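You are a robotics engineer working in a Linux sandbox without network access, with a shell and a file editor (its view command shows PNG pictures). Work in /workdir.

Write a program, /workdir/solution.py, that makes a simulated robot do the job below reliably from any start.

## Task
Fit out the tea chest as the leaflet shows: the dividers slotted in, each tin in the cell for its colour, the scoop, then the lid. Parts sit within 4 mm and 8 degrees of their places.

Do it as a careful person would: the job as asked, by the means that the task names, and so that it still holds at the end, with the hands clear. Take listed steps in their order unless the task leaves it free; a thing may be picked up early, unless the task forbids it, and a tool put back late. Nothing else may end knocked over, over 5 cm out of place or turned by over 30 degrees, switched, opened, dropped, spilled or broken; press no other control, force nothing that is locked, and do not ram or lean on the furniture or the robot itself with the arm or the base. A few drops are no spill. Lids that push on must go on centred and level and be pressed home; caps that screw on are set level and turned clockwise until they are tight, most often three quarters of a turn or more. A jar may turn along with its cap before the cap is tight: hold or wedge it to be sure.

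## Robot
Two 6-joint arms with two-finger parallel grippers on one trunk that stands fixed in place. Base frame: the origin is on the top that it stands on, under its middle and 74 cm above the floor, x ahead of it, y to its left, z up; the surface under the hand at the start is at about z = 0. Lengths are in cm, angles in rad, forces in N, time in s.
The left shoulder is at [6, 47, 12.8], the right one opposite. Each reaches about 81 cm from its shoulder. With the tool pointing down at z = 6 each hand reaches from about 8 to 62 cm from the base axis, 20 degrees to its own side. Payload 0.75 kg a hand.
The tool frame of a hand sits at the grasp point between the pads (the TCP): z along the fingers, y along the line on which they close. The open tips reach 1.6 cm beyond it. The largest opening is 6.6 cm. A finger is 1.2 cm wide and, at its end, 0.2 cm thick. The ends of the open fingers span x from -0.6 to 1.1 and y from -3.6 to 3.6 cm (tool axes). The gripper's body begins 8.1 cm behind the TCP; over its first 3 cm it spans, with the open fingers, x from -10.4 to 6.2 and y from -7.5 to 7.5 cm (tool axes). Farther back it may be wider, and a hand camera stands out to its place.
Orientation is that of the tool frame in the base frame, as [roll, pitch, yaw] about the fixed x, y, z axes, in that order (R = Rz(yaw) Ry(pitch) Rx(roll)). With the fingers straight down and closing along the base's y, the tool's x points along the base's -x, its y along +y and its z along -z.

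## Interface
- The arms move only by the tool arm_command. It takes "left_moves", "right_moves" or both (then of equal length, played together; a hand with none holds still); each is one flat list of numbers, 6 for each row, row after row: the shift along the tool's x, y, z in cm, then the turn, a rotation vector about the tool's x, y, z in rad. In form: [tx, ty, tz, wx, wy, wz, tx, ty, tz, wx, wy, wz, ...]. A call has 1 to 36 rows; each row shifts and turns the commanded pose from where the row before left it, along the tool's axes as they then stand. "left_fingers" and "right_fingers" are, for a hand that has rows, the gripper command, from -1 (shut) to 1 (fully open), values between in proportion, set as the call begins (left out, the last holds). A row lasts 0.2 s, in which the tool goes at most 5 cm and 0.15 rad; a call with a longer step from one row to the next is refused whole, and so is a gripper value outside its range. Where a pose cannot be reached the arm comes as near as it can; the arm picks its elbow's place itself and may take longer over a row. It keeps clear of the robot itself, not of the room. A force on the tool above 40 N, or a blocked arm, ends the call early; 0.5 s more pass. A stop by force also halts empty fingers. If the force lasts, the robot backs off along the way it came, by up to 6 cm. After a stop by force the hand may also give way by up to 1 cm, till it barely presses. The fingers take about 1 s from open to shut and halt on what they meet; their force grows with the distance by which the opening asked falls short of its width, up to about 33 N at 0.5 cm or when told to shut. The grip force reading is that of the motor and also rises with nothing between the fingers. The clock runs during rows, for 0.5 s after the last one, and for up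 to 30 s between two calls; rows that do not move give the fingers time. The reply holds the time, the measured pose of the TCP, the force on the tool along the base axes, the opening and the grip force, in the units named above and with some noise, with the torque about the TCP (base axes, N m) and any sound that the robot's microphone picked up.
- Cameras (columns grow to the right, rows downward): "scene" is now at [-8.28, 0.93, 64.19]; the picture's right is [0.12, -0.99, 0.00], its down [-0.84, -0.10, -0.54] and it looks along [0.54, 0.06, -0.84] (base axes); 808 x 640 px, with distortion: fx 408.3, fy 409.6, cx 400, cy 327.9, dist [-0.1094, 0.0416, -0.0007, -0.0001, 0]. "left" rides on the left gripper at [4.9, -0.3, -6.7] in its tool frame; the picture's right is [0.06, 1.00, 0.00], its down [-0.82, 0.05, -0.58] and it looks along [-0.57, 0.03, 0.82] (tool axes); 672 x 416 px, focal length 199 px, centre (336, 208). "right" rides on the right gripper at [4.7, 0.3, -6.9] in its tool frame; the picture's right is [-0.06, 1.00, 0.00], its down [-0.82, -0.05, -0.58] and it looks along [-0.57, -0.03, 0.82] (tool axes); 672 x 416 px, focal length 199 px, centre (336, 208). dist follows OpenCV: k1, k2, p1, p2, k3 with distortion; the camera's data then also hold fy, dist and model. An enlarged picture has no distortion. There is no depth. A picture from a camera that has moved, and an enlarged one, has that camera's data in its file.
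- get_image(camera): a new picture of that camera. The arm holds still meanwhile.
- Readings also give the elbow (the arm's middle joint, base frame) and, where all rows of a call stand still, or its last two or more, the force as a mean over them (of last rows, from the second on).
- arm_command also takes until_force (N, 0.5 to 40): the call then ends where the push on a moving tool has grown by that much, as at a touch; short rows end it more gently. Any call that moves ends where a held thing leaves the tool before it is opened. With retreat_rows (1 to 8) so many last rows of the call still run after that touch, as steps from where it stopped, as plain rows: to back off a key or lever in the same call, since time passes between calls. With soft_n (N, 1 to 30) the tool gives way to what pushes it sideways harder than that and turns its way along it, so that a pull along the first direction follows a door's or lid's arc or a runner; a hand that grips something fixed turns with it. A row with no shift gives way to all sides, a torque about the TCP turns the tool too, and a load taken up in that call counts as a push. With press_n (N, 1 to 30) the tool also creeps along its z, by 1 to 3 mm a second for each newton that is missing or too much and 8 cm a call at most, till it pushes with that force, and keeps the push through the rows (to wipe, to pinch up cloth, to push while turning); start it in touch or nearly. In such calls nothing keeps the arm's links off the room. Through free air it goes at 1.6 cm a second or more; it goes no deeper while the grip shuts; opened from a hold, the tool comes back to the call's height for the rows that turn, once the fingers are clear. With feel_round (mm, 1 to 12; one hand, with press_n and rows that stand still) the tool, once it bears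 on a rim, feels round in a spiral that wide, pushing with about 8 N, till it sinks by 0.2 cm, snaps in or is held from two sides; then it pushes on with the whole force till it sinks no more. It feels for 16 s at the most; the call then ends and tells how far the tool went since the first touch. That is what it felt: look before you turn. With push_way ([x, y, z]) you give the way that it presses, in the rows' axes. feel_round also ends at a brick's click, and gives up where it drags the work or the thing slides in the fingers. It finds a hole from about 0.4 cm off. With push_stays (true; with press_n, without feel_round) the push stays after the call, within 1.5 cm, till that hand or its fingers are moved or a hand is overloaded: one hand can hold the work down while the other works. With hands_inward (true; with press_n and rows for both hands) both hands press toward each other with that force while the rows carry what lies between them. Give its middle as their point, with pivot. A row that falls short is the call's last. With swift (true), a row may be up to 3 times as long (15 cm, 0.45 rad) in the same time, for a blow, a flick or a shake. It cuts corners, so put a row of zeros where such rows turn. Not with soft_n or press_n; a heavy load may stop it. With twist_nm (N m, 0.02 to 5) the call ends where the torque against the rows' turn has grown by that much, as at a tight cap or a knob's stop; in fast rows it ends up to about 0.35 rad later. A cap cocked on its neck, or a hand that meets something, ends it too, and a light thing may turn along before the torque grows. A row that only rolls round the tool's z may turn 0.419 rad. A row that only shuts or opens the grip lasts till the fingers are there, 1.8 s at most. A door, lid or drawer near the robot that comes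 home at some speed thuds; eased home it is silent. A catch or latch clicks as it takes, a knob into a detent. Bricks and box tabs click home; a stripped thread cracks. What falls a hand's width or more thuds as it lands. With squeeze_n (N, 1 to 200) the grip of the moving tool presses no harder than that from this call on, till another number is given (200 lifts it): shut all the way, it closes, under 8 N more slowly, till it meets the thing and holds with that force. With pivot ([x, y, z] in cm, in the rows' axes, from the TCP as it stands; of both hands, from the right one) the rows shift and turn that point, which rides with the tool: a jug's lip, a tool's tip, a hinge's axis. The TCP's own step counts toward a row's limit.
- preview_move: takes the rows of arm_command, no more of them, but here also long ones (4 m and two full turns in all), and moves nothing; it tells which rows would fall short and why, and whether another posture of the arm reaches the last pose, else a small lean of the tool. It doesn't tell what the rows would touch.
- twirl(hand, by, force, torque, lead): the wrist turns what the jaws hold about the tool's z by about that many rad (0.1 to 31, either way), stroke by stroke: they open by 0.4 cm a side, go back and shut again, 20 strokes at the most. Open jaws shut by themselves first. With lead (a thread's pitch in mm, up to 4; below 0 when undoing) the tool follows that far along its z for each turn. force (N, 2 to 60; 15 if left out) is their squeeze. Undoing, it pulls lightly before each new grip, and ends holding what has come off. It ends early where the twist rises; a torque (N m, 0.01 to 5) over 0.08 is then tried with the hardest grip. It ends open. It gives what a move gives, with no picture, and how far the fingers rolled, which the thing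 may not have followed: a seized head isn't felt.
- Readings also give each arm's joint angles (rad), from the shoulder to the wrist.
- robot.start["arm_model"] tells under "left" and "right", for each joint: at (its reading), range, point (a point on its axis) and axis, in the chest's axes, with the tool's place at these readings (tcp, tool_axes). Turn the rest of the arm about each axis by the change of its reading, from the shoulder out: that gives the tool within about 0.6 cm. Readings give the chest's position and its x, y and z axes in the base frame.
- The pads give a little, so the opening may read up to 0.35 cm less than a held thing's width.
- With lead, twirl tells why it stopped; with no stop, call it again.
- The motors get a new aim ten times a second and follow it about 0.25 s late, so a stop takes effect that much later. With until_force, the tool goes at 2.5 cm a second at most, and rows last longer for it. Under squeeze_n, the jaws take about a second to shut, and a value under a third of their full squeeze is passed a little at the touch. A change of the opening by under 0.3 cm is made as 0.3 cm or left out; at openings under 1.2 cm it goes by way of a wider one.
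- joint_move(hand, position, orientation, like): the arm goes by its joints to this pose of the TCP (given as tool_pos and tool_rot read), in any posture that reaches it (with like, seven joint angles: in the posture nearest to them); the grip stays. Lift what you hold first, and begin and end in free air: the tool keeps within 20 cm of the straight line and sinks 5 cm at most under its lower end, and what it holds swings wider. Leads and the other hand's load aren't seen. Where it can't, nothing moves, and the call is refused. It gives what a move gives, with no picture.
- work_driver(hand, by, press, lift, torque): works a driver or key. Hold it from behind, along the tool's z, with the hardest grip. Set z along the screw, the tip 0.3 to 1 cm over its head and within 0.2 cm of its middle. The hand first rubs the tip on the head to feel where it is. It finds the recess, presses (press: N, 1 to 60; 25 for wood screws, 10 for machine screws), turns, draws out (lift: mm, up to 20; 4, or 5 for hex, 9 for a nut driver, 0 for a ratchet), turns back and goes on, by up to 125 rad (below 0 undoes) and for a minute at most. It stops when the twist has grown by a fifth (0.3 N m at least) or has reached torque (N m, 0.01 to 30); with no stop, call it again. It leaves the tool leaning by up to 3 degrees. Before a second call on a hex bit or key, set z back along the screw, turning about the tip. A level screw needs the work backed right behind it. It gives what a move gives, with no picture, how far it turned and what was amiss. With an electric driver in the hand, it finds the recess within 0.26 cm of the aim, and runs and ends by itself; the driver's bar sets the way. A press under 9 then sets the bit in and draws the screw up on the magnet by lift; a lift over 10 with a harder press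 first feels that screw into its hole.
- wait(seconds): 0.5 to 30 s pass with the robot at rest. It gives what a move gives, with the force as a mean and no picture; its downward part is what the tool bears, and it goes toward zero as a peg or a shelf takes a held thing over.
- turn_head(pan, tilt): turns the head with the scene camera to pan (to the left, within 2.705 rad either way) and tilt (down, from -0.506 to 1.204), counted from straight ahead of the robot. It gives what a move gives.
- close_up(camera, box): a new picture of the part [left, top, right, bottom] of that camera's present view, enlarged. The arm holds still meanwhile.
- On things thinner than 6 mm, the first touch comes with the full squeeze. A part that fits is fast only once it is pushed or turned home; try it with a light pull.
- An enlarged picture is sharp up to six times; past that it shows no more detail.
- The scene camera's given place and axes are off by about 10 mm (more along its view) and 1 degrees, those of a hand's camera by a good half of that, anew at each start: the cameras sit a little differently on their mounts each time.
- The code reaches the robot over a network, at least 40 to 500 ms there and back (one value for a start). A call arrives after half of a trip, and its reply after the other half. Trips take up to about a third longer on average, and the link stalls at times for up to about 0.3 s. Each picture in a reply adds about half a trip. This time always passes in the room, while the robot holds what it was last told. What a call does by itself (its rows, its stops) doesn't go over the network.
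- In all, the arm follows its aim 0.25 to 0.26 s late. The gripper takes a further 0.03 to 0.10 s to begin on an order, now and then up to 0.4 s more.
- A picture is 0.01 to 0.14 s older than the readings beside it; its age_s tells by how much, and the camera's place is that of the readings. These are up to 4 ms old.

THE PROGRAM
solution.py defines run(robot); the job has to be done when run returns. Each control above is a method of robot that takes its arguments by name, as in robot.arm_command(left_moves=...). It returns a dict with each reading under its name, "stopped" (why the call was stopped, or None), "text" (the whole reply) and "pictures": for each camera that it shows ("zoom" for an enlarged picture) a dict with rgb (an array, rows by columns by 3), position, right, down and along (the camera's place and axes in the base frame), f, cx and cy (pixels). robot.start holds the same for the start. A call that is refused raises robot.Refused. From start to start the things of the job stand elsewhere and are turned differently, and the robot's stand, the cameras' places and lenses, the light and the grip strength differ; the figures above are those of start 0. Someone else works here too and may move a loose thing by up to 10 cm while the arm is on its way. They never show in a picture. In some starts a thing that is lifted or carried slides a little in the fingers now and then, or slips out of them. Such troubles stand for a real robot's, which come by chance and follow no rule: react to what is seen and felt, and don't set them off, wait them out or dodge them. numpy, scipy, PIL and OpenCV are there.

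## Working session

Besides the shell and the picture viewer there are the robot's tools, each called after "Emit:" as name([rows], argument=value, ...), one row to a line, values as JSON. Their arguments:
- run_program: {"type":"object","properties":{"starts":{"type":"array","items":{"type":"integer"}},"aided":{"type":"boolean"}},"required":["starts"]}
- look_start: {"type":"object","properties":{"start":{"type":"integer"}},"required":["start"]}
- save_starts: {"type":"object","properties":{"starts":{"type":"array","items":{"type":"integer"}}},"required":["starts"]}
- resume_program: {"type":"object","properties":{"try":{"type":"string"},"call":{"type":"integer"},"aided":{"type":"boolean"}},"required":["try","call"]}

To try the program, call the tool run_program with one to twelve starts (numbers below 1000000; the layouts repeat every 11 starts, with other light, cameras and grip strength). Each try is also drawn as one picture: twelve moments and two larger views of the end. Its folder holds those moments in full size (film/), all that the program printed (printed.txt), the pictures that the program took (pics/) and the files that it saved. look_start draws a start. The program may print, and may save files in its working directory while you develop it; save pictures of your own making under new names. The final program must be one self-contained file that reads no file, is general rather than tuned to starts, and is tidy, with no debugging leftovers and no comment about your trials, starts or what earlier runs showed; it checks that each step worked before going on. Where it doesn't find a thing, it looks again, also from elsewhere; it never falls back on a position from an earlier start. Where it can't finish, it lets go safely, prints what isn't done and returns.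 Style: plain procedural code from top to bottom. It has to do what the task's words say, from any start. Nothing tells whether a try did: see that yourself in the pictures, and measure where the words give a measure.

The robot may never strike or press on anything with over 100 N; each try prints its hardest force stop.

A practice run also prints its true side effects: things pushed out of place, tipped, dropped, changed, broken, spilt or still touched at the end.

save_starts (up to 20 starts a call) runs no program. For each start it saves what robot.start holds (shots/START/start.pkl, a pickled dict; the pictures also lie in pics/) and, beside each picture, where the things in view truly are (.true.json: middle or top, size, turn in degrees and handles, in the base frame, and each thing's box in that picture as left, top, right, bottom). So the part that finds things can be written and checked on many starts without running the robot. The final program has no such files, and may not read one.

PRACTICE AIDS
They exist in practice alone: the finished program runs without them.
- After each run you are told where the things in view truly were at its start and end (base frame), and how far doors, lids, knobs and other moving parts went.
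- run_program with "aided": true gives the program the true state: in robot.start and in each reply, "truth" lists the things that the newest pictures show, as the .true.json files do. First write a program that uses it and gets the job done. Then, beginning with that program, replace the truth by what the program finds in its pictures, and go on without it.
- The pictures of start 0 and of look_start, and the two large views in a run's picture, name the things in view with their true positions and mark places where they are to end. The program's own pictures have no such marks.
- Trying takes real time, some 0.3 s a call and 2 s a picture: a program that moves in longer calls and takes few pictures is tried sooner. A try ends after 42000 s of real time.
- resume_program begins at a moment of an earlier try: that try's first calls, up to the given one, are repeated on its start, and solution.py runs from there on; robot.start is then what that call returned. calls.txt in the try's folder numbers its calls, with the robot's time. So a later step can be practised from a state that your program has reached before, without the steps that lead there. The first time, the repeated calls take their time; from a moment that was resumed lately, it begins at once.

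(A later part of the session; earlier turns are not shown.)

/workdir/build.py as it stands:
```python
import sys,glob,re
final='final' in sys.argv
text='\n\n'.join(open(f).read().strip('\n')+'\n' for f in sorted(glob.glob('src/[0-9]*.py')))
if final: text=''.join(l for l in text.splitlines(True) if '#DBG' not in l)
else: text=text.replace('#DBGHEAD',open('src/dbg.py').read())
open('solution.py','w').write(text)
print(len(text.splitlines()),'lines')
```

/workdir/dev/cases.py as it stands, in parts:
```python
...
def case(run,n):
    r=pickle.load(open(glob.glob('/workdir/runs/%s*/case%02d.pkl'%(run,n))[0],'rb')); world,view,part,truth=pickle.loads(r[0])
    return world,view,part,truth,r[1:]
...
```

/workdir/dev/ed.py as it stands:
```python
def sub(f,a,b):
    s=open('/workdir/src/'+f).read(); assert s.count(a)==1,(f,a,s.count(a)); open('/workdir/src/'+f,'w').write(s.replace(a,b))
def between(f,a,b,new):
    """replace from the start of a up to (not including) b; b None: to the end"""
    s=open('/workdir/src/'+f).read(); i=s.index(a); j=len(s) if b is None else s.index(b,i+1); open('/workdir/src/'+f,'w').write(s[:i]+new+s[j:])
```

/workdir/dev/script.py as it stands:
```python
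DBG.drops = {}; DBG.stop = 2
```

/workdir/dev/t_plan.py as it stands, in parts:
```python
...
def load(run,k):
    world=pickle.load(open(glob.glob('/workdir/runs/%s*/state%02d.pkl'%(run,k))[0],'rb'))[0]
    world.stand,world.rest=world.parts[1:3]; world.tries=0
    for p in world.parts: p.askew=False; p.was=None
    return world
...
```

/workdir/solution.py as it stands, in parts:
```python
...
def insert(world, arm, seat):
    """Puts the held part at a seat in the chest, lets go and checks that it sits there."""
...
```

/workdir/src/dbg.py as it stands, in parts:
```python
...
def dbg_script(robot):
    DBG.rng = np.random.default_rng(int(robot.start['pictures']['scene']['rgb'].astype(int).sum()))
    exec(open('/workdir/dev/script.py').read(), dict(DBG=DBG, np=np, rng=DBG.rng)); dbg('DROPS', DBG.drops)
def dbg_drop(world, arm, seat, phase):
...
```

Emit:
resume_program(try="runs/029_start39", call=229, aided=true)

```text
start 39: the program crashed; ended at 349 s after 0 calls; force stops 0; side effects: none; picture: runs/031_start39/film.png
truly, at the start (base frame, cm): short divider middle [43.7, -23.5, 2.9], turned 7.0 degrees; short divider middle [44.2, -27.9, 2.9], turned 7.0 degrees; short divider middle [44.7, -32.3, 2.9], turned 7.0 degrees; short divider middle [45.2, -36.7, 2.9], turned 7.0 degrees; long divider middle [46.0, 1.6, 2.9], turned -83.0 degrees; black tea tin middle [30.7, 35.8, 3.1], turned -98.0 degrees; green tea tin middle [20.3, 36.4, 3.1], turned -31.0 degrees; red tea tin middle [32.2, 25.3, 3.1], turned 126.0 degrees; yellow tea tin middle [58.5, 21.6, 3.1], turned 169.0 degrees; blue tea tin middle [43.4, 27.0, 3.1], turned 85.0 degrees; white tea tin middle [45.8, 19.0, 3.1], turned -131.0 degrees; purple tea tin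 middle [18.0, 8.8, 3.1], turned -180.0 degrees; orange tea tin middle [41.3, 45.5, 3.1], turned -65.0 degrees; tea scoop middle [45.2, -14.1, 1.0], turned -82.0 degrees; chest lid middle [22.6, -24.4, 2.7], turned 1.0 degrees; tea chest middle [30.5, 0.0, 3.0], turned -90.0 degrees
truly, at the end (base frame, cm): short divider middle [30.6, 7.7, 2.7], turned 0.0 degrees; short divider middle [41.6, 2.0, 0.2], turned -84.0 degrees; short divider middle [30.6, -2.7, 2.7], turned 0.0 degrees; short divider middle [30.6, -7.9, 2.7], turned 0.0 degrees; long divider middle [46.0, 1.6, 2.9], turned -83.0 degrees; black tea tin middle [30.7, 35.8, 3.1], turned -98.0 degrees; green tea tin middle [20.3, 36.4, 3.1], turned -31.0 degrees; red tea tin middle [32.2, 25.3, 3.1], turned 126.0 degrees; yellow tea tin middle [58.5, 21.6, 3.1], turned 169.0 degrees; blue tea tin middle [43.4, 27.0, 3.1], turned 85.0 degrees; white tea tin middle [45.8, 19.0, 3.1], turned -131.0 degrees; purple tea tin middle [18.0, 8.8, 3.1], turned -180.0 degrees; orange tea tin middle [41.3, 45.5, 3.1], turned -65.0 degrees; tea scoop middle [45.2, -14.1, 1.0], turned -82.0 degrees; chest lid middle [22.6, -24.4, 2.7], turned 1.0 degrees; tea chest middle [30.5, -0.1, 3.0], turned -90.0 degrees
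Traceback (most recent call last):
  File "solution.py", line 2267, in run
    world, first = dbg_resume(robot, world)  #DBG
                   ~~~~~~~~~~^^^^^^^^^^^^^^
  File "solution.py", line 43, in dbg_resume
    dbg_script(robot)
    ~~~~~~~~~~^^^^^^^
  File "solution.py", line 64, in dbg_script
    DBG.rng = np.random.default_rng(int(robot.start['pictures']['scene']['rgb'].astype(int).sum()))
                                        ~~~~~~~~~~~~~~~~~~~~~~~^^^^^^^^^
KeyError: 'scene'
```

```bash
cd /workdir && python3 - <<'E'
import sys; sys.path.insert(0,'/workdir/dev')
from ed import *
sub('dbg.py',"int(robot.start['pictures']['scene']['rgb'].astype(int).sum()))","int(robot.start['pictures']['scene']['rgb'].astype(int).sum()) if robot.start['time_s'] < 1 else 0)")
E
python3 build.py && python3 - <<'E'
import warnings; warnings.simplefilter('ignore')
import runpy,types
g=runpy.run_path('solution.py')
class R:
    start={'time_s':300}
    class Refused(Exception): pass
    def wait(self,**k): raise SystemExit('reached the first call')
g['run'](R())
E
```

```text
2295 lines
    0 DROPS {}reached the first call
```

Emit:
resume_program(try="runs/029_start39", call=229, aided=true)

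```text
start 39: the program ran to its end; ended at 514 s after 88 calls; force stops 0; side effects: none; picture: runs/032_start39/film.png
truly, at the start (base frame, cm): short divider middle [43.7, -23.5, 2.9], turned 7.0 degrees; short divider middle [44.2, -27.9, 2.9], turned 7.0 degrees; short divider middle [44.7, -32.3, 2.9], turned 7.0 degrees; short divider middle [45.2, -36.7, 2.9], turned 7.0 degrees; long divider middle [46.0, 1.6, 2.9], turned -83.0 degrees; black tea tin middle [30.7, 35.8, 3.1], turned -98.0 degrees; green tea tin middle [20.3, 36.4, 3.1], turned -31.0 degrees; red tea tin middle [32.2, 25.3, 3.1], turned 126.0 degrees; yellow tea tin middle [58.5, 21.6, 3.1], turned 169.0 degrees; blue tea tin middle [43.4, 27.0, 3.1], turned 85.0 degrees; white tea tin middle [45.8, 19.0, 3.1], turned -131.0 degrees; purple tea tin middle [18.0, 8.8, 3.1], turned -180.0 degrees; orange tea tin middle [41.3, 45.5, 3.1], turned -65.0 degrees; tea scoop middle [45.2, -14.1, 1.0], turned -82.0 degrees; chest lid middle [22.6, -24.4, 2.7], turned 1.0 degrees; tea chest middle [30.5, 0.0, 3.0], turned -90.0 degrees
truly, at the end (base frame, cm): short divider middle [30.6, 7.7, 2.7], turned 0.0 degrees; short divider middle [30.6, 2.6, 2.7], turned 0.0 degrees; short divider middle [30.6, -2.7, 2.7], turned 0.0 degrees; short divider middle [30.6, -7.9, 2.7], turned 0.0 degrees; long divider middle [46.1, 1.6, 2.9], turned -82.0 degrees; black tea tin middle [30.7, 35.8, 3.1], turned -98.0 degrees; green tea tin middle [20.3, 36.4, 3.1], turned -31.0 degrees; red tea tin middle [32.2, 25.3, 3.1], turned 126.0 degrees; yellow tea tin middle [58.5, 21.6, 3.1], turned 169.0 degrees; blue tea tin middle [43.4, 27.0, 3.1], turned 85.0 degrees; white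 tea tin middle [45.8, 19.0, 3.1], turned -131.0 degrees; purple tea tin middle [18.0, 8.8, 3.1], turned -180.0 degrees; orange tea tin middle [41.3, 45.5, 3.1], turned -65.0 degrees; tea scoop middle [45.2, -14.1, 1.0], turned -82.0 degrees; chest lid middle [22.6, -24.4, 2.7], turned 1.0 degrees; divider stand middle [44.5, -30.4, 1.2], turned -84.0 degrees
giving up: debug stop
not in place: short divider, long divider, yellow tin, red tin, green tin, black tin, orange tin, purple tin, white tin, blue tin, scoop, lid
```

```bash
cd /workdir && grep -v " fit \|guess\|read err" runs/032_start39/log.txt | sed 's/  */ /g' | cut -c1-140 | head -24; cat > /tmp/t.py <<'E'
import sys; sys.path.insert(0,'/workdir/dev')
from cases import *
w,k,t=pickle.load(open('runs/029_start40/state14.pkl','rb')); w.before=None
w2,v,p,tr,rest=case('029_start40',12)
print(w2.before is not None, p.pose, [a.parked for a in w2.arms])
w2.waiting=None
pickle.dump((w2,14,t),open('resume.pkl','wb'))
E
python3 /tmp/t.py; echo "DBG.drops = {}" > dev/script.py
```

```text
 0 DROPS {}
 356 PLAN short divider right HANDOVER cost 1.04 hold (1.27 1.73 1.45 | 91.7 -5.4 -17.3) 0 to (43.35 -3.40 0.20 | 90.0 0.0 -84.3) 14.7s
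 382 pick error [ 0.21 -0.04 0.13] [-0.2 0.21 0.05] at [42.8 2.32] dz -0.16
 384 pick error [ 0.03 -0.04 0.01] [ 0.23 -0.09 0.21] at [42.79 2.28] dz -0.15
 385 down error [-0.37 -0.14 -0.09] [ 0.49 -0.96 0.08] force [1.4, 1.7, 6.6]
 399 displaced ['short divider']
 399 CASE 1 short divider [('(41.54 -2.96 0.35 | 90.0 0.0 -84.4)', 0.95)]
 417 SEARCHED short divider (41.55 -3.05 0.20 | -90.0 0.0 96.1) None q 0.85
 417 PLAN short divider right HANDOVER cost 2.49 hold (-4.50 -1.60 1.70 | 90.0 0.0 180.0) 5.2 to (0.00 2.60 1.00 | 0.0 0.0 -180.0) 3.6s
 437 pick error [ 0.11 -0.04 0.2 ] [-0.06 0.18 -0.11] at [43.2 -2.74] dz -0.22
 439 pick error [0.08 0. 0.22] [ 0. 0.09 -0.15] at [43.18 -2.78] dz -0.21
 442 pick error [ 0.09 -0.02 0.01] [ 0.11 -0.28 -0.07] at [43.22 -2.73] dz -0.23
 443 down error [ 0.09 -0.04 0.22] [ 0.18 -0.07 -0.07] force [-0.3, -0.1, 6.0]
 444 gap 3.3 force 22.7 grip (-4.63 -1.62 1.37 | 90.2 0.1 -179.8)
 460 meet q 0.92 (-0.11 -0.10 -0.04 | -0.3 -0.1 0.5) miss (-0.04 -0.04 0.11 | 0.3 -0.1 0.0)
 461 meet q 0.89 (-0.12 -0.10 -0.02 | -0.1 -0.2 0.6) miss (-0.05 -0.03 -0.07 | 0.3 0.2 0.5)
 462 meet q 0.89 (-0.12 -0.08 -0.02 | 0.0 -0.2 0.6) miss (-0.03 -0.15 0.19 | 0.5 0.1 0.3)
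 464 gap 0.35 force 23.1 grip (-0.35 0.28 3.36 | 179.5 18.9 0.1)
 486 seen error [0.03 0.01 0.23 0.03 0.03 0.21] grip (-0.25 -0.01 3.30 | -179.3 18.8 0.4)
 490 seen error [ 0. 0.05 -0.13 0. 0.07 -0.1 ] grip (-0.21 -0.02 3.27 | -179.3 18.9 0.4)
 492 stage 4.5 felt [ 0.01 0.02 -0.01 0.01 0.04 0.03] seen [ 0.03 0.04 -0.06 0.03 0.05 -0.04] force [0.2, -0.9, 0.4]
 496 stage 1.0 felt [ 0.04 0.05 -0.01 0.04 0.02 -0.03] seen [ 0.05 0.04 0.01 0.05 0.03 -0. ] force [0.2, -0.8, 2.9]
 501 PLACED short divider q 0.96 (-0.00 -0.01 -0.00 | 0.2 -0.1 0.0)
 514 back away left 6.59 None
True None [True, True]
```

Emit:
resume_program(try="runs/029_start40", call=807, aided=true)

```text
start 40: the program ran to its end; ended at 1179 s after 57 calls; force stops 0; side effects: none; picture: runs/033_start40/film.png
truly, at the start (base frame, cm): short divider middle [45.4, -19.9, 2.9], turned -7.0 degrees; short divider middle [44.9, -24.2, 2.9], turned -7.0 degrees; short divider middle [44.3, -28.6, 2.9], turned -7.0 degrees; short divider middle [43.7, -32.9, 2.9], turned -7.0 degrees; long divider middle [46.4, 0.9, 2.9], turned -79.0 degrees; black tea tin middle [50.6, 31.5, 3.1], turned -126.0 degrees; green tea tin middle [13.2, 30.6, 3.1], turned 23.0 degrees; red tea tin middle [32.7, 21.6, 3.1], turned 5.0 degrees; yellow tea tin middle [17.0, -2.8, 3.1], turned 126.0 degrees; blue tea tin middle [38.9, 32.7, 3.1], turned 141.0 degrees; white tea tin middle [6.6, 10.7, 3.1], turned 36.0 degrees; purple tea tin middle [26.1, 23.2, 3.1], turned 170.0 degrees; orange tea tin middle [40.9, 43.9, 3.1], turned 119.0 degrees; tea scoop middle [44.4, -14.0, 1.0], turned -90.0 degrees; chest lid middle [25.7, -34.9, 2.7], turned -67.0 degrees; tea chest middle [30.5, 0.0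, 3.0], turned -90.0 degrees
truly, at the end (base frame, cm): short divider middle [30.5, 7.7, 2.7], turned 0.0 degrees; short divider middle [30.5, 2.5, 2.7], turned 0.0 degrees; short divider middle [30.5, -2.7, 2.7], turned 0.0 degrees; short divider middle [30.6, -7.9, 2.7], turned 0.0 degrees; long divider middle [30.5, 2.1, 2.7], turned -90.0 degrees; black tea tin middle [33.0, 10.4, 4.1], turned -171.0 degrees; green tea tin middle [33.1, 5.3, 4.1], turned 36.0 degrees; red tea tin middle [32.9, 0.1, 4.1], turned -12.0 degrees; yellow tea tin middle [33.0, -5.2, 4.1], turned 82.0 degrees; blue tea tin middle [27.9, 10.5, 4.1], turned 125.0 degrees; white tea tin middle [27.9, 5.3, 4.1], turned 59.0 degrees; purple tea tin middle [28.0, -0.2, 4.1], turned 170.0 degrees; orange tea tin middle [27.9, -5.3, 4.1], turned 50.0 degrees; tea scoop middle [30.5, -10.5, 2.0], turned -90.0 degrees; chest lid middle [30.6, -0.1, 7.7], turned 90.0 degrees; divider stand middle [44.6, -26.4, 1.2], turned -99.0 degrees
```

```bash
cd /workdir && cat build.py && wc -l src/*.py && python3 build.py final && wc -l solution.py && python3 -m py_compile solution.py && grep -n "DBG\|dbg" solution.py | head
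```

```text
import sys,glob,re
final='final' in sys.argv
text='\n\n'.join(open(f).read().strip('\n')+'\n' for f in sorted(glob.glob('src/[0-9]*.py')))
if final: text=''.join(l for l in text.splitlines(True) if '#DBG' not in l)
else: text=text.replace('#DBGHEAD',open('src/dbg.py').read())
open('solution.py','w').write(text)
print(len(text.splitlines()),'lines')
   230 src/1_base.py
   245 src/2_vision.py
    92 src/3_search.py
   292 src/4_arm.py
   310 src/5_survey.py
   286 src/5c_fallen.py
   256 src/6_plan.py
   344 src/7_handle.py
   146 src/9_run.py
    78 src/dbg.py
  2279 total
2167 lines
2167 solution.py
```

```bash
cd /workdir && cat src/1_base.py src/2_vision.py
```

```text
"""Fits out the tea chest: dividers, tins, scoop and lid.

The scene camera finds the parts. Each arm is calibrated against the chest, and every grasp and
insertion is steered by fitting the edges of simple solid models to the pictures.
Lengths are in cm, angles in rad, and poses are 4 x 4 matrices in the base frame.
"""
from types import SimpleNamespace

import cv2
import numpy as np
from scipy.optimize import least_squares
from scipy.spatial.transform import Rotation
#DBGHEAD


class Trouble(Exception):
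    """A step did not work out."""


# ---------------------------------------------------------------- geometry

def rot(turn):
    return cv2.Rodrigues(np.array(turn, float))[0]


def turn_of(matrix):
    return cv2.Rodrigues(np.ascontiguousarray(matrix[:3, :3]))[0].ravel()


def frame(axes, origin):
    pose = np.eye(4)
    pose[:3, :3], pose[:3, 3] = axes, origin
    return pose


def at(x=0.0, y=0.0, z=0.0, yaw=0.0):
    return frame(rot([0, 0, yaw]), [x, y, z])


def on_table(pose):
    return at(*pose[:2, 3], 0, np.arctan2(pose[1, 0], pose[0, 0]))


def inv(pose):
    return frame(pose[:3, :3].T, -pose[:3, :3].T @ pose[:3, 3])


def apply(pose, points):
    return np.asarray(points, float) @ pose[:3, :3].T + pose[:3, 3]


def twist(change):
    """The pose for a shift (first three numbers) and a turn (last three)."""
    return frame(rot(change[3:]), change[:3])


def change_of(pose):
    return np.r_[pose[:3, 3], turn_of(pose)]


def norm(vectors):
    vectors = np.asarray(vectors)
    return np.sqrt(np.einsum("...i,...i", vectors, vectors))


def unit(vectors):
    return vectors / np.maximum(norm(vectors)[..., None], 1e-9)


def grid(*axes):
    return np.stack(np.meshgrid(*axes, indexing="ij"), -1).reshape(-1, len(axes)).astype(float)


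def downward(x, y, z, yaw=0.0, lean=0.0):
    """A tool pose with the fingers down, leaning away from the camera's side by lean."""
    return frame(rot([0, 0, yaw]) @ rot([0, np.pi - lean, 0]), [x, y, z])


# ---------------------------------------------------------------- the parts

# Colours are brightness, red less green and blue less green, as logarithms, against the table's.
COLOURS = {
    "table": (0, 0, 0), "wood": (0.1, 0.25, -0.48), "brown": (-0.6, 0.42, -0.27),
    "black": (-0.9, 0, 0), "green": (-0.3, -0.45, -0.43), "red": (-0.44, 0.92, -0.09),
    "yellow": (0.06, 0.16, -1.07), "blue": (-0.17, -0.32, 0.42), "white": (0.5, 0, 0),
    "purple": (-0.15, 0.3, 0.46), "orange": (-0.1, 0.6, -0.68),
}
# Places in the chest, as on the leaflet: x to its back, y to its left, z up from its underside.
FLOOR, RIM = 1.0, 5.0
GROOVES = (7.8, 2.6, -2.6, -7.8)
CELLS = {
    "yellow": (2.6, -5.2), "red": (2.6, 0), "green": (2.6, 5.2), "black": (2.6, 10.42),
    "orange": (-2.6, -5.2), "purple": (-2.6, 0), "white": (-2.6, 5.2), "blue": (-2.6, 10.42),
}
LONG_SEAT, SCOOP_SEAT = 2.2, -10.42
STAND_SLOTS = (6.6, 2.2, -2.2, -6.6)


def box(x, y, z):
    return "box", np.sort([x, y, z]).T.astype(float)


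def cylinder(x, y, radius, z):
    return "cylinder", box((x - radius, x + radius), (y - radius, y + radius), z)[1]


def chest_solids():
    solids = [box((-6.1, 6.1), (-13.9, 13.9), (0.25, FLOOR)), box((-5.02, 5.02), (-13.22, -12.82), (FLOOR, RIM))]
    for side in (1, -1):
        solids += [box((-6, 6), (side * 13.22, side * 13.8), (FLOOR, RIM)),
                   box((side * 5.42, side * 6), (-13.22, 13.22), (FLOOR, RIM))]
        solids += [cylinder(side * 5.0, end * 12.78, 0.35, (RIM, 5.75)) for end in (1, -1)]
        for half, z in ((0.25, (FLOOR, RIM - 0.2)), (0.375, (RIM - 0.2, RIM))):
            spans = zip([13.22] + [y - half for y in GROOVES], [y + half for y in GROOVES] + [-13.22])
            solids += [box((side * 5.02, side * 5.42), span, z) for span in spans]
            solids.append(box((side * half, side * 5.02), (12.82, 13.22), z))
    return solids


def solids_of(kind):
    """Each part's origin is under its middle; a divider's or the scoop's length is along x."""
    if kind == "chest":
        return chest_solids()
    if kind == "stand":
        rails = [box((-3.5, 3.5), (y + side * 0.25, y + side * 0.85), (1.2, 2.4))
                 for y in STAND_SLOTS for side in (1, -1)]
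        return [box((-4, 4), (-8.5, 8.5), (0, 1.2))] + rails
    if kind == "rest":
        rails = [box((-6, 6), (side * 0.25, side * 0.85), (1.08, 2.28)) for side in (1, -1)]
        return [box((-7.05, 7.05), (-2.42, 2.42), (0, 1.08))] + rails
    if kind == "short":
        ears = [box((side * 0.25, side * 5.35), (-0.2, 0.2), (1.7, 3.4)) for side in (1, -1)]
        return [box((-5.35, 5.35), (-0.2, 0.2), (0, 1.7))] + ears
    if kind == "long":
        notches = [y - LONG_SEAT for y in GROOVES]
        spans = zip([10.95] + [x - 0.24 for x in notches], [x + 0.24 for x in notches] + [-10.95])
        return [box((-10.95, 10.95), (-0.2, 0.2), (1.75, 3.4))] + [box(x, (-0.2, 0.2), (0, 1.75)) for x in spans]
    if kind == "tin":
        return [cylinder(0, 0, 2.21, (0.08, 6.12))]
    if kind == "scoop":
        return [cylinder(2.65, 0, 1.67, (0.05, 1.95)), box((-4.28, 1.1), (-0.68, 0.68), (0.08, 1.6))]
    walls = [box((side * 5.4, side * 6), (-13.8, 13.8), (0, 2.85)) for side in (1, -1)]
    ends = [box((-5.4, 5.4), (side * 13.2, side * 13.8), (0, 2.85)) for side in (1, -1)]
    knob = [cylinder(0, 0, 0.6, (2.85, 3.7)), cylinder(0, 0, 1.18, (3.7, 5.2))]
    return walls + ends + [box((-5.4, 5.4), (-1, 1), (2.45, 2.85))] + knob


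def new_part(name, kind, colour="wood", solids=None):
    """base is what the part stands in, if anything, and seat its pose there; askew: it lies on other things."""
    solids = solids or solids_of(kind)
    corners = np.vstack([bounds for _, bounds in solids])
    return SimpleNamespace(name=name, kind=kind, colour=colour, solids=solids, pose=None, base=None, seat=None,
                           askew=False, was=None, bounds=np.array([corners.min(0), corners.max(0)]))


def posed(part, pose):
    return SimpleNamespace(**{**vars(part), "pose": pose})


def distance(part, points):
    """Signed distance of each point from the part's surface."""
    local = apply(inv(part.pose), points)
    nearest = np.full(len(local), 1e3)
    for shape, (low, high) in part.solids:
        offset, half = np.abs(local - (low + high) / 2), (high - low) / 2
        if shape == "cylinder":
            offset, half = np.c_[norm(offset[:, :2]), offset[:, 2]], half[1:]
        beyond = offset - half
        nearest = np.minimum(nearest, norm(np.maximum(beyond, 0)) + np.minimum(beyond.max(1), 0))
    return nearest


def corners_of(part, pose):
    return apply(pose, grid(*part.bounds.T))


def middle_of(part, pose):
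    """The pose of the part's middle."""
    return pose @ at(*part.bounds.mean(0))


def surface_of(part, spacing):
    """Evenly spread points on the part's surface, and the normals there (its own frame)."""
    part, counts = posed(part, at()), np.ceil(np.ptp(part.bounds, axis=0) / spacing / 2) + 1
    points = part.bounds.mean(0) + spacing * grid(*[np.arange(-count, count) + 0.5 for count in counts])
    points = points[np.abs(distance(part, points) - 0.01) < spacing / 2]
    gaps = distance(part, points)
    normals = unit(np.stack([distance(part, points + 0.01 * way) - gaps for way in np.eye(3)], 1))
    return points - normals * gaps[:, None], normals


def levelled(part, pose):
    """The nearest pose in which the part lies flat on the table."""
    up = pose[2, :3] * (np.abs(pose[2, :3]) == np.abs(pose[2, :3]).max())
    if part.kind == "tin" and abs(pose[2, 2]) < 0.7:
        up = pose[2, :3] * [1, 1, 0]
    middle, up = middle_of(part, pose)[:3, 3], unit(up)
    height = 2.21 if part.kind == "tin" and up[2] == 0 else np.abs(up) @ np.ptp(part.bounds, axis=0) / 2
    tilt = np.cross(pose[:3, :3] @ up, [0, 0, 1])
    axes = rot(unit(tilt) * np.arcsin(norm(tilt))) @ pose[:3, :3]
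    return frame(axes, [*middle[:2], height]) @ inv(middle_of(part, at()))


def finger_points(gap, side, heights):
    """Corners of a wedge-shaped finger's cross-sections at these heights over its tip (tool frame)."""
    return np.array([[front * (0.475 + 0.29 * d), side * (gap / 2 + out), 1.6 - d]
                     for d in heights for front in (1, -1) for out in (0.061 * d, 0.15 + 0.254 * d)])


def finger_hulls(gap):
    """Convex pieces that together cover both fingers (tool frame)."""
    hulls = []
    for side in (1, -1):
        knuckle = grid((-2.4, 2.6), side * (gap / 2 + np.array([0.5, 3.4])), (-4.9, -8.5))
        hulls += [finger_points(gap, side, (0, 6.5)), np.vstack([finger_points(gap, side, (4.2,)), knuckle])]
    return hulls


def hand_shapes(gap):
    """Convex pieces that together cover a whole hand (tool frame)."""
    body = [grid((-3.5, 3.5), (-8, 8), (-8, -12)), grid((-11, 0), (-4, 4), (-8, -18)), grid((0, 6.4), (-2, 2), (-5.3, -11))]
    return finger_hulls(gap) + body


def hand_part(gap):
    """A hand as something to keep clear of."""
    pieces = [finger_points(gap, side, (height, height + 1.4)) for side in (1, -1) for height in (0, 1.4, 2.8)]
    pieces += hand_shapes(gap)[1:2] + hand_shapes(gap)[3:]
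    solids = [box(*zip(piece.min(0), piece.max(0))) for piece in pieces]
    return new_part("hand", "hand", "black", solids + [cylinder(0, 0, 5, (-26, -8.1))])
# ---------------------------------------------------------------- pictures and edge fitting

CORNERS = grid(*[(0, 1)] * 3)


def new_picture(shot):
    """blind marks what the robot itself hides."""
    axes = Rotation.from_matrix(np.array([shot["right"], shot["down"], shot["along"]]).T).as_matrix()
    logs = np.log(cv2.GaussianBlur(shot["rgb"].astype(np.float32), (0, 0), 0.7) + 10)
    tones = np.dstack([logs.mean(2), logs[..., 0] - logs[..., 1], logs[..., 2] - logs[..., 1]])
    return SimpleNamespace(pose=frame(axes, shot["position"]), focal=shot["f"], tones=tones,
                           rgb=shot["rgb"],  #DBG
                           centre=np.array([shot["cx"], shot["cy"]]) - 0.5, size=np.array(logs.shape[1::-1]),
                           blind=np.zeros(logs.shape[:2], np.uint8))


def project(picture, points):
    local = apply(inv(picture.pose), points)
    return local[..., :2] / np.maximum(local[..., 2:], 0.05) * picture.focal + picture.centre


def rays_of(picture, pixels):
    return unit(np.c_[(pixels - picture.centre) / picture.focal, np.ones(len(pixels))] @ picture.pose[:3, :3].T)


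def sample(image, pixels, outside=None):
    border = dict(borderMode=cv2.BORDER_REPLICATE) if outside is None else dict(borderValue=outside)
    return cv2.remap(image, np.clip(pixels, -9, 9000).astype(np.float32), None, cv2.INTER_LINEAR, **border)


def paint(picture, mask, points, margin):
    """Marks in mask the picture of the points' convex hull, widened by margin pixels."""
    depth = apply(inv(picture.pose), points)[:, 2] - 0.3
    cuts = [points[i] + (points[j] - points[i]) * depth[i] / (depth[i] - depth[j])
            for i in np.flatnonzero(depth > 0) for j in np.flatnonzero(depth <= 0)]
    if (depth > 0).any():
        pixels = project(picture, np.vstack([points[depth > 0], *cuts]))
        hull = cv2.convexHull(np.rint(pixels).astype(np.int32))
        cv2.fillConvexPoly(mask, hull, 1)
        cv2.polylines(mask, [hull], True, 1, 2 * int(margin) + 1)


def slabs(bounds, origin, ways):
    """Along each axis (rows), where each ray (columns) enters and leaves the bounds."""
    low, high = (bounds - origin)[..., None] / ways
    return np.minimum(low, high), np.maximum(low, high)


def cast(parts, eye, rays):
    """For each ray: depth, surface normal and index of the part it meets first (-1: the table)."""
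    depth = np.where(rays[:, 2] < -1e-6, -eye[2] / np.minimum(rays[:, 2], -1e-6), 1e3)
    normal, owner = np.tile([0.0, 0, 1], (len(rays), 1)), np.full(len(rays), -1)
    for index, part in enumerate(parts):
        origin, ways = apply(inv(part.pose), eye), part.pose[:3, :3].T @ rays.T
        ways[np.abs(ways) < 1e-9] = 1e-9
        near, far = slabs(part.bounds, origin, ways)
        passing = np.flatnonzero(near.max(0) < far.min(0))
        ways = np.ascontiguousarray(ways[:, passing])
        for shape, bounds in part.solids if len(passing) else ():
            near, far = slabs(bounds, origin, ways)
            if shape == "cylinder":
                offset, radius = origin[:2] - bounds.mean(0)[:2], (bounds[1, 0] - bounds[0, 0]) / 2
                a, b = ways[0] ** 2 + ways[1] ** 2, offset @ ways[:2]
                square = b * b - a * (offset @ offset - radius ** 2)
                root = np.sqrt(np.maximum(square, 0))
                near[0], far[0] = np.where(square > 0, (-b - root) / a, 1e6), (root - b) / a
                near[1], far[1] = -1e6, 1e6
            entry = near.max(0)
            hit = np.flatnonzero(entry < far.min(0))
            hit = hit[(entry[hit] > 0) & (entry[hit] < depth[passing[hit]])]
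            if len(hit):
                face = near[:, hit].argmax(0)
                normals = -np.eye(3)[face] * np.sign(ways[:, hit].T)
                if shape == "cylinder":
                    normals[face == 0, :2] = unit(offset + (ways[:2, hit] * entry[hit]).T)[face == 0]
                depth[passing[hit]], owner[passing[hit]] = entry[hit], index
                normal[passing[hit]] = normals @ part.pose[:3, :3].T
    return depth, normal, owner


def box_edges(bounds):
    """Start and span of each edge of a box."""
    corners = np.where(CORNERS, bounds[1], bounds[0])
    return [np.hstack([corners[CORNERS[:, axis] == 0], np.tile(span, (4, 1))])
            for axis, span in enumerate(np.diag(bounds[1] - bounds[0])) if span[axis] > 0.3]


def outline(part, eye, spacing):
    """Points and directions along all the part's edges, spacing rad apart as seen from eye."""
    eye = apply(inv(part.pose), eye)
    points, ways, lines = [], [], [np.zeros((0, 6))]
    for shape, bounds in part.solids:
        if shape == "box":
            lines += box_edges(bounds)
            continue
        middle, (low, high), radius = bounds.mean(0), bounds[:, 2], (bounds[1, 0] - bounds[0, 0]) / 2
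        count = max(8, int(2 * np.pi * radius / (spacing * norm(middle - eye))))
        angles = np.arange(count) * 2 * np.pi / count
        for z in (low, high):
            points.append([*middle[:2], z] + radius * np.c_[np.cos(angles), np.sin(angles), 0 * angles])
            ways.append(np.c_[-np.sin(angles), np.cos(angles), 0 * angles])
        away = (eye - middle)[:2]
        for side in (1, -1) if norm(away) > radius else ():
            angle = np.arctan2(away[1], away[0]) + side * np.arccos(radius / norm(away))
            foot = middle[:2] + radius * np.array([np.cos(angle), np.sin(angle)])
            lines.append([[*foot, low, 0, 0, high - low]])
    starts, spans = np.split(np.vstack(lines), 2, axis=1)
    counts = np.maximum(norm(spans) / (spacing * np.maximum(norm(starts + spans / 2 - eye), 5)), 1).astype(int)
    line = np.repeat(np.arange(len(counts)), counts)
    shares = (np.arange(len(line)) - (np.cumsum(counts) - counts)[line] + 0.5) / counts[line]
    points.append(starts[line] + spans[line] * shares[:, None])
    ways.append(unit(spans)[line])
    return apply(part.pose, np.vstack(points)), np.vstack(ways) @ part.pose[:3, :3].T


def visible_edges(picture, moving, still):
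    """Where the picture should show edges of the moving parts, and with what step in colour."""
    eye, parts = picture.pose[:3, 3], moving + still
    apparent = norm(np.ptp(moving[0].bounds, axis=0)) / norm(moving[0].pose[:3, 3] - eye)
    spacing = np.clip(apparent / 30, 2 / picture.focal, 6 / picture.focal)
    points, ways = map(np.vstack, zip(*[outline(part, eye, spacing) for part in moving]))
    pixels = project(picture, points)
    keep = (apply(inv(picture.pose), points)[:, 2] > 1.5) & ((pixels > 3) & (pixels < picture.size - 4)).all(1)
    keep[keep] = picture.blind[pixels[keep, 1].astype(int), pixels[keep, 0].astype(int)] == 0
    points, ways, pixels = points[keep], ways[keep], pixels[keep]
    along = unit(project(picture, points + 0.01 * ways) - pixels)
    across = np.c_[-along[:, 1], along[:, 0]]
    rays = rays_of(picture, np.vstack([pixels + step * across for step in (0.002, -0.002, 1.5, -1.5)]))
    depth, normal, owner = (np.stack(np.split(values, 4)) for values in cast(parts, eye, rays))
    keep = np.abs(depth[:2].min(0) - norm(points - eye)) < 0.06
    keep &= ((normal[0] * normal[1]).sum(1) < 0.8) | (owner[0] != owner[1]) | (np.abs(depth[0] - depth[1]) > 1)
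    keep &= ((owner[:2] == owner[2:]) & ((normal[:2] * normal[2:]).sum(2) > 0.5)).all(0)
    colours = np.array([COLOURS[part.colour] for part in parts] + [COLOURS["table"]])
    step = colours[owner[0]] - colours[owner[1]]
    step[:, 0] += 0.4 * (normal[0, :, 2] - normal[1, :, 2])
    return SimpleNamespace(picture=picture, points=points[keep], pixels=pixels[keep], along=along[keep],
                           across=across[keep], step=step[keep])


def responses(edges, reach):
    """How much the picture looks like each edge, up to reach pixels to either side of it."""
    pixels = edges.pixels[:, None] + edges.across[:, None] * np.arange(-reach - 1, reach + 2)[:, None]
    tones = sum(sample(edges.picture.tones, pixels + shift * edges.along[:, None]) for shift in (-2, 0, 2)) / 3
    slope, hue = tones[:, 2:] - tones[:, :-2], edges.step[:, None, 1:]
    colour = np.maximum((slope[..., 1:] * unit(hue)).sum(2), 0) / np.maximum(norm(hue), 0.2)
    light = np.abs(slope[..., 0]) * np.where(slope[..., 0] * edges.step[:, :1] < 0, 0.4, 1)
    strength = np.where(norm(hue) > 0.25, 2.5 * colour + 0.3 * light, 3 * light)
    return strength / (strength + 0.35) * (sample(edges.picture.blind, pixels[:, 1:-1], 1) == 0)


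def search_shifts(slopes, response, spread, start, rng):
    """Random search, coarse to fine, for the change of pose that lays most edges on responses."""
    chosen = rng.permutation(len(slopes))[:300]
    slopes, response = slopes[chosen], response[chosen].astype(np.float32)
    reach, size = response.shape[1] // 2, len(start)
    cloud = np.vstack([np.zeros(size), rng.normal(size=(1500, size)) * spread])
    for blur in np.geomspace(max(reach / 8, 1), 0.8, 6):
        soft = cv2.GaussianBlur(cv2.dilate(response, np.ones((1, 2 * int(blur / 2) + 1))), (0, 1), blur)
        soft -= soft.mean(1, keepdims=True)
        soft[:, [0, -1]] = 0
        shifts = np.clip(np.rint(cloud @ slopes.T).astype(int) + reach, 0, 2 * reach)
        score = soft[np.arange(len(soft)), shifts].mean(1) / (soft.max(1).mean() + 1e-6)
        best = cloud[np.argsort(0.004 * ((cloud + start) ** 2).sum(1) - score)[:40]]
        stiffness = slopes.T @ slopes / len(slopes) * size / (1.2 * blur) ** 2 + np.eye(size) * 4 / spread ** 2
        jitter = rng.normal(size=(800, size)) @ np.linalg.cholesky(np.linalg.inv(stiffness)).T
        cloud = np.vstack([best, best[(rng.random(800) ** 2 * 40).astype(int)] + jitter])
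    return best[0]


def refine_shifts(slopes, response, start):
    """Least squares to the nearest peaks; gives the change and which edges found a peak."""
    left, middle, right = response[:, :-2], response[:, 1:-1], response[:, 2:]
    peaks = middle * ((middle >= left) & (middle > right) & (middle > 0.2))
    places = np.arange(middle.shape[1]) - middle.shape[1] // 2
    places = places + 0.5 * (left - right) / np.minimum(left - 2 * middle + right, -1e-6)
    change, rows = np.zeros(len(start)), np.arange(len(slopes))
    for width in (2.2, 1.5, 1.1, 1.1):
        misses = places - (slopes @ change)[:, None]
        weights = peaks * np.exp(-0.5 * (misses / width) ** 2)
        nearest = weights.argmax(1)
        weight, miss = weights[rows, nearest], misses[rows, nearest]
        stiffness = slopes.T @ (slopes * weight[:, None]) / 4 + np.eye(len(start))
        change += np.linalg.solve(stiffness, slopes.T @ (weight * miss) / 4 - start - change)
    return change, (weight > 0.15) & (np.abs(miss) < 1.2)


def fit(pictures, moving, still, about, doubt, spreads=(1, 0.3, 0.1)):
    """Moves some parts together till their edges match the pictures.

    doubt holds the likely shifts and turns in the axes of the pose about. Gives the motion (base
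    frame) and the share of the expected edges that were found.
    """
    dbg_keep(pictures, moving, still, about, doubt, spreads)  #DBG
    about = twist(change_of(about))  # exactly rigid, or rounding errors would grow from fit to fit
    basis = np.diag(doubt)[:, np.flatnonzero(doubt)]
    state, rng, found = np.zeros(basis.shape[1]), np.random.default_rng(0), []
    for spread in (*spreads, 0, 0, 0):
        motion = about @ twist(basis @ state) @ inv(about)
        moved = [posed(part, motion @ part.pose) for part in moving]
        views = [visible_edges(picture, moved, still) for picture in pictures]
        views = [edges for edges in views if len(edges.points)]
        if sum(len(edges.points) for edges in views) < 10:
            DBG.n += 1  #DBG
            return np.eye(4), 0.0
        nudges = [about @ twist(basis @ (state + 1e-3 * one)) @ inv(motion @ about) for one in np.eye(len(state))]
        slopes = np.vstack([np.stack([((project(e.picture, apply(nudge, e.points)) - e.pixels) * e.across).sum(1)
                                      for nudge in nudges], 1) for e in views]) * 1e3
        reach = int(np.clip(2.5 * spread * np.median(norm(slopes)), 4, 70))
        response = np.vstack([responses(edges, reach) for edges in views])
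        if spread:
            state += search_shifts(slopes, response, spread, state, rng)
        else:
            change, found = refine_shifts(slopes, response, state)
            state += change
    dbg_fit(moving, views, found, basis @ state)  #DBG
    return about @ twist(basis @ state) @ inv(about), found.mean()


def fit_fingers(pictures, gap, guess):
    """The camera's pose in the fingers' own frame, from their dark outline in a mean picture."""
    image = np.mean([picture.tones[..., 0] for picture in pictures], 0).astype(np.float32)
    view = SimpleNamespace(**vars(pictures[0]))
    lines = []
    for side in (1, -1):
        tip, low, high = (finger_points(gap, side, (height,)) for height in (0, 3, 4))
        lines += [(tip[1], low[1]), (tip[2], tip[0]), (high[2], tip[2])]
    shares = np.linspace(0.1, 0.9, 12)[:, None]
    signs = np.repeat([1, -1], 3 * len(shares))[:, None]
    ends = np.array([start + shares * (end - start) + 0.01 * k * (end - start) for k in (0, 1) for start, end in lines])
    doubt = np.array([0.8, 0.8, 0.8, 0.012, 0.012, 0.012])

    def contrast(state, soft, width):
        view.pose = guess @ twist(state * doubt)
        pixels, ahead = project(view, ends).reshape(2, -1, 2)
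        outward = signs * unit(ahead - pixels) @ [[0, -1], [1, 0]]
        light, dark = sample(soft, np.stack([pixels + width * outward, pixels - width * outward]))
        return np.minimum(light - dark, 1).mean() - 0.002 * state @ state

    rng = np.random.default_rng(0)
    cloud = rng.normal(size=(1500, 6))
    for width in (8, 6, 4, 3, 2, 1.5, 1, 1, 1, 1):
        soft = cv2.GaussianBlur(image, (0, 0), width * 0.8)
        best = cloud[np.argsort([-contrast(state, soft, width) for state in cloud])[:25]]
        cloud = np.vstack([best, rng.multivariate_normal(best[:8].mean(0), 1.5 * np.cov(best.T), 500)])
    return guess @ twist(best[0] * doubt), contrast(best[0], image, 2.5)
```

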